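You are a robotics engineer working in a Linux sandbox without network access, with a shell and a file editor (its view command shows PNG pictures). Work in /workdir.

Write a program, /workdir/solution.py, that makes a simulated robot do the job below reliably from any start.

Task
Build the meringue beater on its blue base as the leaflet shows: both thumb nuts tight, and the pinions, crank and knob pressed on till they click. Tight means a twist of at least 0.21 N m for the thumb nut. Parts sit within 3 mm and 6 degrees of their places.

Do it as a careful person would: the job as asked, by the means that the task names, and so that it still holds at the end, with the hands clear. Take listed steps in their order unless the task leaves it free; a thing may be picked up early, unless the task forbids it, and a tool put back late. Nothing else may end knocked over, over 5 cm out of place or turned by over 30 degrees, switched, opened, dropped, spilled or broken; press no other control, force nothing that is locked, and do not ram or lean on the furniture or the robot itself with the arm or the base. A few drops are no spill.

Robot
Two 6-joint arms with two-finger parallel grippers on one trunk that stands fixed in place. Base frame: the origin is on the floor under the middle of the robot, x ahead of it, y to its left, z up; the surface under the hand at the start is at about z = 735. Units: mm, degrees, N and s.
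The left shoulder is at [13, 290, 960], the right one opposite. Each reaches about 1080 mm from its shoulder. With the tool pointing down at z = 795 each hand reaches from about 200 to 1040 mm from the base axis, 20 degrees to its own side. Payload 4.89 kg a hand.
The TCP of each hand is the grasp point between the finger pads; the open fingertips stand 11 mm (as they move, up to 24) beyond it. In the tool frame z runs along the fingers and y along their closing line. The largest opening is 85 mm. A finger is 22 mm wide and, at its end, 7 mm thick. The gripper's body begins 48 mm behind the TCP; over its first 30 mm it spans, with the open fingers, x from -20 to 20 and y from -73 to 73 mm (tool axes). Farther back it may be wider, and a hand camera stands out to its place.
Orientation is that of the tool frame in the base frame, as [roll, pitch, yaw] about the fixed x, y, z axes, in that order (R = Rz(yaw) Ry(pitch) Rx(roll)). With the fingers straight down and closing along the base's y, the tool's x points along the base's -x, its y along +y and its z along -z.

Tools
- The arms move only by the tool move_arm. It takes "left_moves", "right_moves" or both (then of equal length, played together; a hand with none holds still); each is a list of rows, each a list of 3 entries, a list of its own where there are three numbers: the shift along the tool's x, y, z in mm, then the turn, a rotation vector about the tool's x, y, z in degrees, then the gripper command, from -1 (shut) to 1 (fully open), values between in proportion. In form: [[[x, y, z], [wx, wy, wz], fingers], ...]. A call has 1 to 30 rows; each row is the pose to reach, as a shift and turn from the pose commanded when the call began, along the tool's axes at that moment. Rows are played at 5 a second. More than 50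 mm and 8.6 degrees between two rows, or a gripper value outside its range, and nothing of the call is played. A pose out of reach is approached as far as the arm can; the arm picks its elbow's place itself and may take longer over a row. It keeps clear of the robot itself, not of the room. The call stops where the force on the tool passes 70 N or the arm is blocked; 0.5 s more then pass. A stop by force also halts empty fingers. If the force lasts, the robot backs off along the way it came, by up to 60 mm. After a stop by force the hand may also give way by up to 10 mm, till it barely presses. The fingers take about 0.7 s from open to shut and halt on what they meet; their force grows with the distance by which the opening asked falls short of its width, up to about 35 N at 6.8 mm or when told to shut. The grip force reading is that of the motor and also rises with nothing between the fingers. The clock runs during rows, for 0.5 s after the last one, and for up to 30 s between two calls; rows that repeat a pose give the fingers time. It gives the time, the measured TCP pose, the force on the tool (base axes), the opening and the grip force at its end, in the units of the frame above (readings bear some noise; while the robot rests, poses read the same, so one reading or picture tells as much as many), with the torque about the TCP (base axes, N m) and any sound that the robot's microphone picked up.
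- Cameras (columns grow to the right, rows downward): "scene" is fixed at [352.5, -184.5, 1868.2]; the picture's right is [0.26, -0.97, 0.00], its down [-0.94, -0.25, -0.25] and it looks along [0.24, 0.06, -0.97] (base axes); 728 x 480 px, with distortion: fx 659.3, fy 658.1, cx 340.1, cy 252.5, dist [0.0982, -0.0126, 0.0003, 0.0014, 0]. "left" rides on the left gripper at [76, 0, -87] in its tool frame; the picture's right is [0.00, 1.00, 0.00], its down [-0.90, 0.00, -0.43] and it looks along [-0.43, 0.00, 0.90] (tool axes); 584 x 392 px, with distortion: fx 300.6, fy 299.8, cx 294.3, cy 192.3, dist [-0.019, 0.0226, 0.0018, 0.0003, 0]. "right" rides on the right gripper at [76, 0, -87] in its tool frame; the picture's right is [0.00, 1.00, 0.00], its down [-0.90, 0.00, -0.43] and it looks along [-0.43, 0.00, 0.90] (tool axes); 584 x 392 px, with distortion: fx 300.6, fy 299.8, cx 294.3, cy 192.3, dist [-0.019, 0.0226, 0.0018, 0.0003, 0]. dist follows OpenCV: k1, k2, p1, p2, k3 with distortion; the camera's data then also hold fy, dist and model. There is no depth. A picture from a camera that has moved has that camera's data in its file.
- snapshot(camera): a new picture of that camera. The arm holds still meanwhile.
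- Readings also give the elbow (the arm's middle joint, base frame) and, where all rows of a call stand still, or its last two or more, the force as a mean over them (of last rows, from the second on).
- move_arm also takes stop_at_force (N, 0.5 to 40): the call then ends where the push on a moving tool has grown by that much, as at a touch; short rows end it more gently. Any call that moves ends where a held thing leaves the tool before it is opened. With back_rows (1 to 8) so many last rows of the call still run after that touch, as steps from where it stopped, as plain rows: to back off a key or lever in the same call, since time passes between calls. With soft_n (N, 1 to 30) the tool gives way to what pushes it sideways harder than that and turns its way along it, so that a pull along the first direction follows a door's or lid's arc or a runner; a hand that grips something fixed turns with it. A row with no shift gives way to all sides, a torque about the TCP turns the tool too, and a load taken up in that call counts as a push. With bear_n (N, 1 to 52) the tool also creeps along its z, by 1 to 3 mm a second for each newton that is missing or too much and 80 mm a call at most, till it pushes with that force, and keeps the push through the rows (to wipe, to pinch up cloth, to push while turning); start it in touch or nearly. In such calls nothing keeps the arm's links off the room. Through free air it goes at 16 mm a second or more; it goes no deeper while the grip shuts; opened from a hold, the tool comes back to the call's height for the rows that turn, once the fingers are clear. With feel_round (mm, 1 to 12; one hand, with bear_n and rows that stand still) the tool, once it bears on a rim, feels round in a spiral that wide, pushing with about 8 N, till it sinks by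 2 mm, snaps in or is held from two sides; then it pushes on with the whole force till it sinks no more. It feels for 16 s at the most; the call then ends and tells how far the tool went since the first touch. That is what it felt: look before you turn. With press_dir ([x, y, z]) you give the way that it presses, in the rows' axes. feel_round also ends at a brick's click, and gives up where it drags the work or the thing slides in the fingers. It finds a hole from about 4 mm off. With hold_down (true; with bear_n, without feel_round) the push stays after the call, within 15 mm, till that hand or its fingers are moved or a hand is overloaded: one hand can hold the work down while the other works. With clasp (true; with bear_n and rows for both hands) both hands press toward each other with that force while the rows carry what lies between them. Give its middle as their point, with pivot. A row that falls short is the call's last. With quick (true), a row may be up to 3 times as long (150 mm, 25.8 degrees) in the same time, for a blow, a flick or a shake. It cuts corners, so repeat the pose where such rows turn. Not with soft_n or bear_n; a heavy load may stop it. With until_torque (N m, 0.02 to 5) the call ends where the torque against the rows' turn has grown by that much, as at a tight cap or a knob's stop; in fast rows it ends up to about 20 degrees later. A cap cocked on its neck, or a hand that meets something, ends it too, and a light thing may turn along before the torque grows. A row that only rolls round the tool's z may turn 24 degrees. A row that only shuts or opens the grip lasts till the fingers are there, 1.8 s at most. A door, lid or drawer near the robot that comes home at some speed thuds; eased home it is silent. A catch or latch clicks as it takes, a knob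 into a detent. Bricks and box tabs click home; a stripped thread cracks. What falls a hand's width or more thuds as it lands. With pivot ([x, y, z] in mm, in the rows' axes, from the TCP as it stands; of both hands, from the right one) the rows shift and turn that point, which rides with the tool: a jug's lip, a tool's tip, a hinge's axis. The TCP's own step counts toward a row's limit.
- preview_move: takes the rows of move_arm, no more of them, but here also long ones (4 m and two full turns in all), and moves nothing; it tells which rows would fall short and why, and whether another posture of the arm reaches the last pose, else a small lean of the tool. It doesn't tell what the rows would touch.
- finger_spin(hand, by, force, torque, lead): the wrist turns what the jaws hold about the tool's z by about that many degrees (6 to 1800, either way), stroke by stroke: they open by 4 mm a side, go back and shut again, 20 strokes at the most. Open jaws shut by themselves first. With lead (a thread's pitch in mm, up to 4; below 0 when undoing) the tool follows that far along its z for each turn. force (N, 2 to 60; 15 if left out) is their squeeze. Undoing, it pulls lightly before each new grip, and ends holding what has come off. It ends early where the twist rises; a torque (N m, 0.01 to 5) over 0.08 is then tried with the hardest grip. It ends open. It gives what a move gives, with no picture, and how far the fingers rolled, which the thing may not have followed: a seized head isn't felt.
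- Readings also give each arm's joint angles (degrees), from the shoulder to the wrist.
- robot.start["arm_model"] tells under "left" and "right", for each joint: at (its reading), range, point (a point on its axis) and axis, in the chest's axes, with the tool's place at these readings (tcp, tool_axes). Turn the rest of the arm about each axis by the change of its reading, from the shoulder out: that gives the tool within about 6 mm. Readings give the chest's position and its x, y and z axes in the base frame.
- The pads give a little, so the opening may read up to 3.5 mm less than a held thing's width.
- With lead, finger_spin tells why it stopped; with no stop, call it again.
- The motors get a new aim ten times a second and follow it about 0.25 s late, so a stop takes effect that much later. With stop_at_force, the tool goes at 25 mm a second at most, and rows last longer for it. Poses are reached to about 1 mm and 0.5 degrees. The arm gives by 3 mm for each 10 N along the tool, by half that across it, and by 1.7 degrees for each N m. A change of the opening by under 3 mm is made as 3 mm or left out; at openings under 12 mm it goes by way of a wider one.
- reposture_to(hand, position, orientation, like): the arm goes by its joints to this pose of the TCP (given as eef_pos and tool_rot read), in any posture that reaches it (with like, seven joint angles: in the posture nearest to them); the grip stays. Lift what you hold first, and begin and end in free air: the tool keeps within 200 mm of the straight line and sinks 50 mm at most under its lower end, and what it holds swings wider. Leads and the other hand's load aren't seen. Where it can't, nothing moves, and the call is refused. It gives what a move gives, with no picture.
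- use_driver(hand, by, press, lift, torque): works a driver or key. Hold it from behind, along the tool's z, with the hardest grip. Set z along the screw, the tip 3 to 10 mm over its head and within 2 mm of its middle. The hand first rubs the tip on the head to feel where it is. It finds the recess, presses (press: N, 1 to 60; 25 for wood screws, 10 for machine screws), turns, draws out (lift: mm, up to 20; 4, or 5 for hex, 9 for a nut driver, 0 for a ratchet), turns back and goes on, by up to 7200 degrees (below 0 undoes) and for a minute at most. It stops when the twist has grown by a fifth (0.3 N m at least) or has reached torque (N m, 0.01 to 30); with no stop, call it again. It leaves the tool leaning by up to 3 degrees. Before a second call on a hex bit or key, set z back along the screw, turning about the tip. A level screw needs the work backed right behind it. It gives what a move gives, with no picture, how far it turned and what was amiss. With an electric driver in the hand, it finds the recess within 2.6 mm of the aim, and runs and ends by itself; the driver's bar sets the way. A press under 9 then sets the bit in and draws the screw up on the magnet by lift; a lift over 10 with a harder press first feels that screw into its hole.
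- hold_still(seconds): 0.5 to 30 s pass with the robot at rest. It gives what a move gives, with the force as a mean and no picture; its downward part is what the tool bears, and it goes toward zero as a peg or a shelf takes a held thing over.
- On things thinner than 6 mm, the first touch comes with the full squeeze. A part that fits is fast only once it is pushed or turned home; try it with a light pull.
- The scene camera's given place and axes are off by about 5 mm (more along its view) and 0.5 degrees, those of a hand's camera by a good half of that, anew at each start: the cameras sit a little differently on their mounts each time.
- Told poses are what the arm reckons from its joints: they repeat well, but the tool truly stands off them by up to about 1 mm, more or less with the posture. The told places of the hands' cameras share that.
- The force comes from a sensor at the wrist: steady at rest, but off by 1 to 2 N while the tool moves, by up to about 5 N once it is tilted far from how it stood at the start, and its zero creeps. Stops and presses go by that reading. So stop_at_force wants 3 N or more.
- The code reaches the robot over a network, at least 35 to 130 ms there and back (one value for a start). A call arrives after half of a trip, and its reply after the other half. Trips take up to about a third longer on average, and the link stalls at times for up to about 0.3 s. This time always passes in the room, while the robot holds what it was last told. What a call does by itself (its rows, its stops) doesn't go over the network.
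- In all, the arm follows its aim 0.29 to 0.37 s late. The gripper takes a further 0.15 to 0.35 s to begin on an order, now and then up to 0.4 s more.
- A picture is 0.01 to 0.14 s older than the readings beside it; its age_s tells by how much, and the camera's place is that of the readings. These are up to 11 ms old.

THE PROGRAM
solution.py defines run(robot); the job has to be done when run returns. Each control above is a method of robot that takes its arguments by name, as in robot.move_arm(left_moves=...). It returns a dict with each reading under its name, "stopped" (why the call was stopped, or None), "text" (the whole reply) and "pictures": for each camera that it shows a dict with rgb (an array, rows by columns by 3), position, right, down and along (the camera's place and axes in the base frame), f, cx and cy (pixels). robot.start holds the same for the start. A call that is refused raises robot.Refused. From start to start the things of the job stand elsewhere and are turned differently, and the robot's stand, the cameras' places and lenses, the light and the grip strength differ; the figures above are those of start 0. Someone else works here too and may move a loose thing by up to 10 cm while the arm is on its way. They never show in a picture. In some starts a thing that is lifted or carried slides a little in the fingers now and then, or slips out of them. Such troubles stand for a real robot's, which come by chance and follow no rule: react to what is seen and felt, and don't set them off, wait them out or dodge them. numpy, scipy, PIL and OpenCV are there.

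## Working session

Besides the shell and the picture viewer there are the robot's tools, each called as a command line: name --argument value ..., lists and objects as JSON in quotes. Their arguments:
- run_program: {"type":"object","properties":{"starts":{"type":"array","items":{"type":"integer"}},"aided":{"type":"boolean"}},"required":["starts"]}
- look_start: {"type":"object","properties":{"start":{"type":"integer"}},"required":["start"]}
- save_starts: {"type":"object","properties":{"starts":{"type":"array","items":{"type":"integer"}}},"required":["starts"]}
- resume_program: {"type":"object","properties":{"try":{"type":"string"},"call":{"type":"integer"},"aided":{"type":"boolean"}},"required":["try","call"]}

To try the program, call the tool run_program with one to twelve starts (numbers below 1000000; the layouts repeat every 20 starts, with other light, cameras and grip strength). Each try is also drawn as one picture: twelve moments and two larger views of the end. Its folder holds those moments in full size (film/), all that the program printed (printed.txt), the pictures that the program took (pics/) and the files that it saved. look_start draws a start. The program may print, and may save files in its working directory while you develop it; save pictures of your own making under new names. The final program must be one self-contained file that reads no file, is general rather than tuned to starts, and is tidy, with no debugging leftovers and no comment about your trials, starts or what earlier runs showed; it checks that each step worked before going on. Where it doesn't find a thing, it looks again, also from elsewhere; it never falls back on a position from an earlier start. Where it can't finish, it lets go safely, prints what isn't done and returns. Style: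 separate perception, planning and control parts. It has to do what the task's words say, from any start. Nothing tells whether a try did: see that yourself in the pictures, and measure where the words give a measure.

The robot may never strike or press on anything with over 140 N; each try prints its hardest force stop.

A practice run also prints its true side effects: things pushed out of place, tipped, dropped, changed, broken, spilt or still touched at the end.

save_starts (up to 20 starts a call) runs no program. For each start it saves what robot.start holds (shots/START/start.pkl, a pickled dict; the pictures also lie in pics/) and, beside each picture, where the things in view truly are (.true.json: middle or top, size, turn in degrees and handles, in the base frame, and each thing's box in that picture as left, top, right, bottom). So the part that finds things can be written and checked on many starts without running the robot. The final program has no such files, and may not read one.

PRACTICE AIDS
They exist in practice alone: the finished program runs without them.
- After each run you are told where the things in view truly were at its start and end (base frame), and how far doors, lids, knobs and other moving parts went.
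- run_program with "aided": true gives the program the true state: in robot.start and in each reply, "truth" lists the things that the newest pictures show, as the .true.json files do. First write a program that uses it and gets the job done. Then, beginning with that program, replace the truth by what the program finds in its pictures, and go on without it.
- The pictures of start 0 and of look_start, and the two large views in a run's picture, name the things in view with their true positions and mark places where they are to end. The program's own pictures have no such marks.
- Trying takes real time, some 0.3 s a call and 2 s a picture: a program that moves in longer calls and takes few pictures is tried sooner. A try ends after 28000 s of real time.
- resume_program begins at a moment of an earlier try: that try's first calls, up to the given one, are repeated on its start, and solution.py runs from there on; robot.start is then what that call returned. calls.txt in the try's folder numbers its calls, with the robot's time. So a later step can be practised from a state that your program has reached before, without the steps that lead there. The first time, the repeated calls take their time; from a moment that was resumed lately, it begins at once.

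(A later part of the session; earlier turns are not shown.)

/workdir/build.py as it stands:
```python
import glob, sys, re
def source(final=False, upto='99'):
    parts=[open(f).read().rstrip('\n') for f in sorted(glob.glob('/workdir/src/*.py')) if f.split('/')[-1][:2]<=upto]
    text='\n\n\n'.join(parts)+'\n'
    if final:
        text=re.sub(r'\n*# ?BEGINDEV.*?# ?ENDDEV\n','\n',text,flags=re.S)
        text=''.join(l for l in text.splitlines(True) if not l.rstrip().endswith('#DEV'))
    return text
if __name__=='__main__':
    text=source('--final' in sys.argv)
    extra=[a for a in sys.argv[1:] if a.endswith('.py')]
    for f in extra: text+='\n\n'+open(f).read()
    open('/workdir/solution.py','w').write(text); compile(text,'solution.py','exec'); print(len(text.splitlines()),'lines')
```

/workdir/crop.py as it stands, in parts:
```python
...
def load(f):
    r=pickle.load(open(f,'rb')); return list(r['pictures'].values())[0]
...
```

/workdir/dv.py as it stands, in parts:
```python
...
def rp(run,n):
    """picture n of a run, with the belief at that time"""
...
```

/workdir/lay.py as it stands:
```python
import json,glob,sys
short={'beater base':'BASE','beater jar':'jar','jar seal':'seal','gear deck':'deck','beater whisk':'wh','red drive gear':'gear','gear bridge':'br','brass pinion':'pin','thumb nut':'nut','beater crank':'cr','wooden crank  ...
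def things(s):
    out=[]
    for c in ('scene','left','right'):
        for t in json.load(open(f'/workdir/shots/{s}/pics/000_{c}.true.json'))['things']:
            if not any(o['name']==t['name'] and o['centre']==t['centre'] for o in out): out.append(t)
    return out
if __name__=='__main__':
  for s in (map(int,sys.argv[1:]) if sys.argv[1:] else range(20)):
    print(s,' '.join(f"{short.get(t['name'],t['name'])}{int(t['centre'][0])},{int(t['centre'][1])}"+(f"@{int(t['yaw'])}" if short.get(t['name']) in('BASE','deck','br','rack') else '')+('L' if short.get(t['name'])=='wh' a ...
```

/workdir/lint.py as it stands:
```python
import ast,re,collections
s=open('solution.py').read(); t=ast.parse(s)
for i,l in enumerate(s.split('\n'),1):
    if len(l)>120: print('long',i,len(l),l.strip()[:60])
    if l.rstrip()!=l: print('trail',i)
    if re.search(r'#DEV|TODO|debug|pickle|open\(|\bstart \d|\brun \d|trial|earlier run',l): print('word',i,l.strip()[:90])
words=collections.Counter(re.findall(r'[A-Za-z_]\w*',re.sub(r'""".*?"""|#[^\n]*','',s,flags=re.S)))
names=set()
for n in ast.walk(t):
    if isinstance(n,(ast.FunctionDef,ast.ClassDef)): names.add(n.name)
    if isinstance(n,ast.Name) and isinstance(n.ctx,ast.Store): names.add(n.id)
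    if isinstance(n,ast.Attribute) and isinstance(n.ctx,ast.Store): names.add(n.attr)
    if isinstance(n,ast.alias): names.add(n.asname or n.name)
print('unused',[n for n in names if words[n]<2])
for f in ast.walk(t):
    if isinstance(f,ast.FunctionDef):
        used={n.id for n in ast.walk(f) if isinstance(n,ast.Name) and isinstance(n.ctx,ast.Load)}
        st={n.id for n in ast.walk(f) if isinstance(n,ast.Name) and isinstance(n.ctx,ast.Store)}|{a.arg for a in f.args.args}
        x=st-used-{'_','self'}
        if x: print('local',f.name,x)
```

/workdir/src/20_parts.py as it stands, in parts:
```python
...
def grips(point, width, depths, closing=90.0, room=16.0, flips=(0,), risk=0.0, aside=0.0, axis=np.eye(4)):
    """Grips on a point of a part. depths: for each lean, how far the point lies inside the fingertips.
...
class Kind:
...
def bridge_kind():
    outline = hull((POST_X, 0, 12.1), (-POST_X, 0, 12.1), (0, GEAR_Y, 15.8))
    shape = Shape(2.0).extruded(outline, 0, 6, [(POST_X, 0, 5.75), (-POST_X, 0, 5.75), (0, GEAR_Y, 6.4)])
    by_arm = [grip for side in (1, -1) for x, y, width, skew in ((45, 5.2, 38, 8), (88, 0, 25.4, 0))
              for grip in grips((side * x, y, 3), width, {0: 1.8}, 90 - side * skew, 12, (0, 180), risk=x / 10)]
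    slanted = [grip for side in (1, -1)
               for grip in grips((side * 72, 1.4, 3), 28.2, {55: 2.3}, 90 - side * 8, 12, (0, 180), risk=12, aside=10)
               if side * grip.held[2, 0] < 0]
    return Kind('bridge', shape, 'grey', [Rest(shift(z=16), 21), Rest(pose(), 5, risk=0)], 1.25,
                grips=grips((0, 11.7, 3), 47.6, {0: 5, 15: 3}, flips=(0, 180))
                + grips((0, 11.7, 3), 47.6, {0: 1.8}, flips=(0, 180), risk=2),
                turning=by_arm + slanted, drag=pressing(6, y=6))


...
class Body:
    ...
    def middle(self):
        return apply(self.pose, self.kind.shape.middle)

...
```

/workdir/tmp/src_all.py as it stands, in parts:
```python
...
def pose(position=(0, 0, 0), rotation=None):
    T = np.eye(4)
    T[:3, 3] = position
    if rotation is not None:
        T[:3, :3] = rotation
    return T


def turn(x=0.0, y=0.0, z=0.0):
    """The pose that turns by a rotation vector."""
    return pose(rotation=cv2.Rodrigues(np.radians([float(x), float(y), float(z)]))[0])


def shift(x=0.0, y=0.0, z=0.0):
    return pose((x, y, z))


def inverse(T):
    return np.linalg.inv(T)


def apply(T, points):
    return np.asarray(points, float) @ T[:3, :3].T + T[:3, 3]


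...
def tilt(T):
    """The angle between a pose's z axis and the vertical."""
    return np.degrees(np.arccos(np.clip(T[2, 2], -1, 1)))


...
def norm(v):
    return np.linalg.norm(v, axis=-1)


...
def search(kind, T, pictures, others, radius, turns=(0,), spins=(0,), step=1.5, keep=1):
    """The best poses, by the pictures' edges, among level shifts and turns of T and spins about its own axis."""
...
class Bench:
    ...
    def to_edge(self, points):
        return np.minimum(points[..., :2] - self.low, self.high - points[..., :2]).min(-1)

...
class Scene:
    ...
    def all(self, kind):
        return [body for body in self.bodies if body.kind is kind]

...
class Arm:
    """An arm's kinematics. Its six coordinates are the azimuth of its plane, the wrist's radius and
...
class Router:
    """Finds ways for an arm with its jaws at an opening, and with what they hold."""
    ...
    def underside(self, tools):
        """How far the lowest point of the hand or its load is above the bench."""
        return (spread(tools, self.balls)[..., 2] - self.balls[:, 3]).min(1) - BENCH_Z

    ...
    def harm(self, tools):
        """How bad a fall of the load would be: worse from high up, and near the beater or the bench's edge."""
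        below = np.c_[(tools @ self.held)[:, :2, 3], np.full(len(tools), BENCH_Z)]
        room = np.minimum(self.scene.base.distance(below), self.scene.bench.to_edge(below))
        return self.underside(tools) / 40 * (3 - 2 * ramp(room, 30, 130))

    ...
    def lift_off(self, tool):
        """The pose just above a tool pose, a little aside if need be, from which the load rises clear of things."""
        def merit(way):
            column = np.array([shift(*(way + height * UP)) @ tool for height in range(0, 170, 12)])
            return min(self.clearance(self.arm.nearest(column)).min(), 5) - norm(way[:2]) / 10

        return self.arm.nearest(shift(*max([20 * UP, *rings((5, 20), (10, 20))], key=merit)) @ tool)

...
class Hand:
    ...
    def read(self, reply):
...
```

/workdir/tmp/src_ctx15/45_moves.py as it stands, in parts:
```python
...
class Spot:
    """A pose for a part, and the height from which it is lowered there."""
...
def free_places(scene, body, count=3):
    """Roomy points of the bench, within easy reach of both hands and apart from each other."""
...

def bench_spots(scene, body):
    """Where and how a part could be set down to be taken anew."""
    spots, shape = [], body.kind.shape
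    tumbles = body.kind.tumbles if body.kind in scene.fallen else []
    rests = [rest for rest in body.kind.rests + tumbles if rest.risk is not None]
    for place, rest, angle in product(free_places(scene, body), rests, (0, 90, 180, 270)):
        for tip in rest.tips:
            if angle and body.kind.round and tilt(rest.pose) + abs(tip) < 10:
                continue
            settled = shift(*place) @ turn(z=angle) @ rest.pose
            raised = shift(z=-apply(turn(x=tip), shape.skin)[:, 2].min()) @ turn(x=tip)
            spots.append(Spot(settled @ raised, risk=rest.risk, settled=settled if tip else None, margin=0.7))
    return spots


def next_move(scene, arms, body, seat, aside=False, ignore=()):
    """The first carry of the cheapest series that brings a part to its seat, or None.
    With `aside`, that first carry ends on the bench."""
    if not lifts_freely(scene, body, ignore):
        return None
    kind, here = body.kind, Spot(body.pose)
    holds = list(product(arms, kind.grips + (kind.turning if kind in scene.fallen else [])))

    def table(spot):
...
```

```bash
cd /workdir && cp tmp/src_ctx15/20_parts.py src/20_parts.py && cat > c8.py <<'E'
from dv import *
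import re,sys
from multiprocessing import Pool
def one(d):
    L=open(d+'/log.txt').read().split('\n'); out=[]
    for i,l in enumerate(L):
        m=re.search(r'CARRY (\w+) (\w) .* from \[ *([-\d.]+) +([-\d.]+) *\] to \[ *([-\d.]+) +([-\d.]+)',l)
        if not m: continue
        p=next((re.search(r'p(\d+) refit',k) for k in L[i:i+12] if 'refit' in k),None)
        if not p: continue
        n=int(p[1]); a=rp(d[5:],n); b=rp(d[5:],n+1)
        if b.load is None: continue
        sc=b.scene; arm=Arm(1 if b.hand=='left' else -1)
        src=min(a.scene.all(b.load.kind),key=lambda x:norm(x.middle[:2]-(float(m[3]),float(m[4]))))
        R=Router(sc,arm,b.opening,b.load,b.held); rows=R.rows(R.lift_off(src.pose@inverse(b.held)),b.tool)
        if not rows: continue
        rows=np.array(rows); u=R.underside(rows)
        out.append(f"{d[-3:]} {m[1]:6s} {np.hypot(float(m[3])-float(m[5]),float(m[4])-float(m[6])):4.0f} mm rows {len(rows)} top {u.max():.0f} harm {R.harm(rows).sum():.0f} edge {sc.bench.to_edge((rows@b.held)[:,:3,3]).min():.0f}")
    return out
with Pool(4) as P:
    for o in P.map(one,sorted(glob.glob('runs/04[23]_*'))): print('\n'.join(o)) if o else None
E
python3 c8.py 2>&1 | head -c 5000
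```

```text
305 whisk   340 mm rows 29 top 159 harm 125 edge 162
305 crank   127 mm rows 13 top 92 harm 21 edge 183
308 knob    430 mm rows 23 top 160 harm 169 edge 142
308 whisk   372 mm rows 20 top 99 harm 49 edge 141
308 crank   403 mm rows 18 top 98 harm 31 edge 146
311 crank   430 mm rows 21 top 60 harm 21 edge 196
312 crank   481 mm rows 22 top 99 harm 40 edge 219
312 knob    420 mm rows 17 top 60 harm 31 edge 265
313 whisk   131 mm rows 11 top 60 harm 16 edge 278
313 whisk   171 mm rows 25 top 61 harm 37 edge 123
313 pinion  314 mm rows 21 top 99 harm 38 edge 140
313 pinion  144 mm rows 15 top 58 harm 19 edge 85
313 crank    37 mm rows 16 top 93 harm 25 edge 149
314 whisk   353 mm rows 26 top 161 harm 92 edge 137
314 crank   463 mm rows 25 top 232 harm 171 edge 58
314 knob    402 mm rows 15 top 60 harm 20 edge 139
315 knob    194 mm rows 32 top 60 harm 64 edge 106
315 whisk   291 mm rows 26 top 99 harm 54 edge 163
315 pinion  280 mm rows 16 top 58 harm 18 edge 99
315 crank   386 mm rows 15 top 98 harm 30 edge 228
318 crank   151 mm rows 14 top 98 harm 23 edge 166
320 whisk   499 mm rows 21 top 98 harm 48 edge 143
320 whisk   370 mm rows 11 top 60 harm 25 edge 142
320 crank   382 mm rows 14 top 97 harm 32 edge 148
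321 whisk   410 mm rows 11 top 60 harm 16 edge 230
321 crank   159 mm rows 5 top 46 harm 6 edge 166
321 crank     0 mm rows 18 top 93 harm 28 edge 162
321 knob    384 mm rows 19 top 160 harm 79 edge 171
322 crank   123 mm rows 20 top 93 harm 34 edge 162
323 crank   445 mm rows 19 top 100 harm 34 edge 193
324 crank   233 mm rows 22 top 57 harm 32 edge 261
325 whisk   410 mm rows 51 top 235 harm 232 edge 170
325 crank   127 mm rows 13 top 92 harm 21 edge 189
326 crank   376 mm rows 22 top 59 harm 24 edge 144
327 pinion  372 mm rows 18 top 59 harm 26 edge 166
327 pinion  153 mm rows 20 top 57 harm 21 edge 169
327 crank    87 mm rows 18 top 93 harm 51 edge 187
328 knob    430 mm rows 23 top 160 harm 168 edge 142
328 whisk   371 mm rows 20 top 99 harm 47 edge 143
328 crank   404 mm rows 18 top 98 harm 31 edge 149
329 deck    494 mm rows 21 top 100 harm 51 edge 167
329 crank   364 mm rows 23 top 58 harm 24 edge 166
330 crank   246 mm rows 13 top 60 harm 19 edge 142
330 crank   152 mm rows 25 top 59 harm 26 edge 143
330 knob    138 mm rows 9 top 60 harm 15 edge 188
331 crank   250 mm rows 21 top 59 harm 26 edge 160
```

```bash
cd /workdir && cat p1.py | head -50; python3 - <<'E'
p='src/20_parts.py'; s=open(p).read()
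old="""    return Kind('bridge', shape,"""
new="""    shallow = [grip for x, y, width, skew in ((0, 11.7, 47.6, 0), (45, 5.2, 38, 8), (-45, 5.2, 38, -8))
               for grip in grips((x, y, 3), width, {0: 0.3}, 90 - skew, 12, (0, 180), risk=14)]
    return Kind('bridge', shape,"""
assert old in s; s=s.replace(old,new).replace("turning=by_arm + slanted,","turning=by_arm + slanted + shallow,")
open(p,'w').write(s)
p='src/45_moves.py'; s=open(p).read()
old=s[s.index("def bench_spots"):s.index("def next_move")]
new='''def bench_spots(scene, body):
    """Where and how a part could be set down to be taken anew. A longer way there counts as a risk."""
    spots, shape = [], body.kind.shape
    tumbles = body.kind.tumbles if body.kind in scene.fallen else []
    rests = [rest for rest in body.kind.rests + tumbles if rest.risk is not None]
    places = sorted(free_places(scene, body), key=lambda place: norm(place - body.middle))
    for place, rest, angle in product(places, rests, (0, 90, 180, 270)):
        risk = rest.risk + (norm(place - body.middle) - norm(places[0] - body.middle)) / 100
        for tip in rest.tips:
            if angle and body.kind.round and tilt(rest.pose) + abs(tip) < 10:
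                continue
            settled = shift(*place) @ turn(z=angle) @ rest.pose
            raised = shift(z=-apply(turn(x=tip), shape.skin)[:, 2].min()) @ turn(x=tip)
            spots.append(Spot(settled @ raised, risk=risk, settled=settled if tip else None, margin=0.7))
    return spots


'''
open(p,'w').write(s.replace(old,new))
E
python3 c6.py 2>&1 | head -c 1500
```

```text
from dv import *
import sys
from lay import things
NAMES={'base':'beater base','jar':'beater jar','seal':'jar seal','deck':'gear deck','whisk':'beater whisk','gear':'red drive gear','bridge':'gear bridge','pinion':'brass pinion','nut':'thumb nut','crank':'beater crank','knob':'wooden crank knob'}
def scene_of(s):
    lo,hi,B=pickle.load(open(f'tmp/scene{s}.pkl','rb')); sc=Scene(); sc.bench=Bench(lo,hi)
    V=survey_views(s); tr=[x for v in V for x in v.truth]
    for n,T in B:
        b=Body(KINDS[n],T)
        if n in NAMES:
            t=min([x for x in tr if x['name']==NAMES[n]],key=lambda x:norm(b.middle[:2]-x['centre'][:2]))
            if norm(b.middle[:2]-t['centre'][:2])>30:
                if n=='whisk': b.pose=shift(878,35,739)@turn(z=-42)@WHISK.rests[2].pose
                else: b.pose=shift(*(t['centre'][:2]-b.middle[:2]))@b.pose
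        sc.bodies.append(b); b.built_in=n=='base'
    ev=front_evidence(sc.base,V,sc.others(sc.base))
    if ev<0: sc.base.pose=sc.base.pose@turn(z=180)
    t=[x for x in tr if x['name']=='beater base'][0]
    return sc,f"ev {abs(ev):.2f} yawerr {wrap(heading(sc.base.pose)-t['yaw']):.0f}"
if __name__=='__main__':
  arms=[Arm(1),Arm(-1)]
  for s in map(int,sys.argv[1:]):
    sc,out=scene_of(s); out=''; t0=time.time(); at={a:shift(300,450*a.side,1080)@turn(y=180) for a in arms}
    if out_of_reach(arms,sc.base.pose)>0:
        goal=tow_goal(sc,arms); m=plan_tow(sc,arms,goal); out+=f' tow{(goal-sc.base.pose)[:2,3]} {m and m.grip.point}'; sc.base.pose=goal
    for b in hemmed_in(sc,arms):
        m=move_aside(sc,arms,b); out+=f' EARLY {b.kind.name} '+(f'{m.grip.lean}c{m.cost:.0f}' if m else 'NONE')
        if m: b.pose=m.spot.pose
    for st in STEPS:
        for k in range(4):
            t=time.time(); m=plan_step(sc,arms,st); t=time.time()-t
            if m is None:
                out+=f' [{st.name}: NONE]'; b=[b for b in sc.all(st.kind) if not b.built_in][0]; b.pose=sc.seat(st); b.built_in=True; sc.built[st.name]=b; break
            b=m.body; g=m.grip; c,place=stance(sc,m.arm,b,m.spot,g)
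            vp=viewpoints(sc,m.arm,b.middle,130+.55*b.kind.shape.size,ignore=[b])
            r1=vp and ROUTE(sc,m.arm,at[m.arm],vp[0][1],85.2); r2=vp and ROUTE(sc,m.arm,vp[0][1],m.pick@shift(z=-60),g.opening)
            up=shift(z=20)@m.pick; hov=shift(z=m.spot.rise+35)@place; hov=m.arm.tools(m.arm.drawn_in(m.arm.coordinates(hov[None])))[0]
            r3=ROUTE(sc,m.arm,up,hov,g.width,b,g.held)
            at[m.arm]=place@shift(z=-60)
            flag=''.join(n for n,r in zip('abc',(r1,r2,r3)) if not r)
            if flag or g.lean or m.cost>11.5 or not m.spot.seat: out+=f" {b.kind.name}{'' if m.spot.seat else '>bench'}:{'LR'[m.arm.side<0]}{g.lean}c{m.cost:.0f}"+('!'+flag if flag else '')
            b.pose=place@g.held if m.spot.settled is None else m.spot.settled
            if m.spot.seat:
                sc.build_in(st,b); g=st.press or st.screw
                if g and not plan_hold(sc,arms,st,[g]): out+=f' NOFINISH {st.name}'
                break
    print(s,f'{time.time()-t0:.0f}s',out,flush=True)
(383, 385) [ 683.67 -261.04  737.07] -86.80341756937561 9.767095723205669 [('bridge rest', 0.2), ('nut', -0.2), ('block', 6.6)]
  lifts False blocker nut True True drag False 14s
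(387, 389) [ 683.55 -260.97  737.51] -86.7749028376532 10.467890495802925 [('bridge rest', 0.2), ('nut', -0.4), ('block', 6.4)]
  lifts False blocker nut True True drag False 14s
(405, 407) [ 683.86 -261.08  735.21] -86.78268301285529 0.03321293783780213 [('bridge rest', -1.8), ('nut', -0.2), ('block', 7.4)]
  lifts False blocker nut True True drag True 13s
```

```bash
cd /workdir && sed -e "s/^            at\[m.arm\]=place@shift(z=-60)/            H+=Router(sc,m.arm,g.width,b,g.held).harm(np.array(r3)).sum() if r3 else 0; at[m.arm]=place@shift(z=-60)/" -e "s/out=''; t0=time.time();/out=''; H=0; t0=time.time();/" -e "s/print(s,f'{time.time()-t0:.0f}s',out/print(s,f'H{H:.0f}',out/" p1.py > p1h.py
run() { (python3 p1h.py 0 1 2 3 4 & sleep 2; python3 p1h.py 5 6 7 8 9 & sleep 2; python3 p1h.py 10 11 12 13 14 & sleep 2; python3 p1h.py 15 16 17 18 19 & wait) 2>&1 | sort -n > $1; }
time run tmp/plan_new.txt; cat tmp/plan_new.txt | head -c 6000
```

```text
Still running in the background as job /tmp/bash_jobs.1000/935aa437be3d (pid 10559).
```

```bash
cd /workdir && cat tmp/plan_new.txt | head -c 6000
```

```text
0 H1583  whisk>bench:R42c23 whisk:R30c11 whisk>bench:L87c22 whisk:L30c12 crank>bench:L70c19 knob:L62c15
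1 H1547  whisk>bench:L87c23 whisk:L30c11 crank>bench:R0c28 crank>bench:R70c18 knob>bench:L82c21 knob:R40c10
2 H1533  whisk:L15c6 whisk:L15c8 crank>bench:R70c20 knob:L40c11
3 H1386  crank>bench:R70c20 knob:R40c10
4 H1550  crank>bench:L70c26 knob:L40c11
5 H1785  whisk>bench:L107c24 whisk:L30c11 pinion:R15c9 crank>bench:R70c18 knob:R40c11
6 H1303  crank>bench:R70c19 knob:L40c11
7 H1413  crank>bench:R70c18 knob:L40c10
8 H1698  EARLY knob 75c27 whisk>bench:L42c23 whisk:L30c11 crank>bench:R70c20 knob:R40c10
9 H1418  whisk:R15c7 crank>bench:R70c20 knob:L40c11
10 H1679  pinion:R15c9 crank>bench:R0c29 crank>bench:L70c18 knob>bench:R82c20 knob:R40c10
11 H1518  tow[-24.25 -14.  ] (82.0, 0, 42) seal:L15c12 whisk:L15c8 whisk:R30c12 pinion:R42c17 crank>bench:R70c20 knob:L55c13
12 H1603  pinion:R15c14 crank>bench:R70c20
13 H1408  tow[-44.43 -11.91] (82.0, 0, 42) whisk>bench:L87c27 whisk:R30c12 pinion:L15c9 gear:R15c6 knob:L40c11
14 H1584  whisk>bench:L87c23 whisk:R30c12 crank>bench:R70c20 knob>bench:L93c23 knob:L40c11
15 H1459  EARLY knob 55c21 whisk>bench:L42c24 whisk:L30c11 pinion:L15c11 crank>bench:R70c18
16 H1571  whisk>bench:L42c23 whisk:L30c11 nut:L15c15 knob:R40c11
17 H1581  whisk>bench:L42c24 whisk:L30c11 crank>bench:R22c30 crank>bench:R70c18 knob>bench:L82c21 knob:L40c10
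18 H1465  tow[-19.32  -5.18] (82.0, 0, 42) whisk:L15c7 crank>bench:R22c31 crank>bench:R70c19 knob:R40c11
19 H1616  crank>bench:R0c28 crank>bench:R70c18 knob:R62c13
```

```bash
cd /workdir && python3 build.py --final; python3 lint.py; cp solution.py tmp/final_e.py; diff tmp/final_d.py tmp/final_e.py; wc solution.py
```

```text
2676 lines
unused ['__call__']
460a461,462
>     shallow = [grip for x, y, width, skew in ((0, 11.7, 47.6, 0), (45, 5.2, 38, 8), (-45, 5.2, 38, -8))
>                for grip in grips((x, y, 3), width, {0: 0.3}, 90 - skew, 12, (0, 180), risk=14)]
464c466
<                 turning=by_arm + slanted, drag=pressing(6, y=6))
---
>                 turning=by_arm + slanted + shallow, drag=pressing(6, y=6))
1823c1825
<     """Where and how a part could be set down to be taken anew."""
---
>     """Where and how a part could be set down to be taken anew. A longer way there counts as a risk."""
1827c1829,1831
<     for place, rest, angle in product(free_places(scene, body), rests, (0, 90, 180, 270)):
---
>     places = sorted(free_places(scene, body), key=lambda place: norm(place - body.middle))
>     for place, rest, angle in product(places, rests, (0, 90, 180, 270)):
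>         risk = rest.risk + (norm(place - body.middle) - norm(places[0] - body.middle)) / 100
1833c1837
<             spots.append(Spot(settled @ raised, risk=rest.risk, settled=settled if tip else None, margin=0.7))
---
>             spots.append(Spot(settled @ raised, risk=risk, settled=settled if tip else None, margin=0.7))
  2676  16316 132897 solution.py
```

```bash
cd /workdir; rm -rf tmp/src_ctx16; cp -r src tmp/src_ctx16; grep -n -i -E "truth|open\(|\.save|imwrite|pickle|json|debug|start [0-9]" solution.py | head
```

```text
(no output)
```

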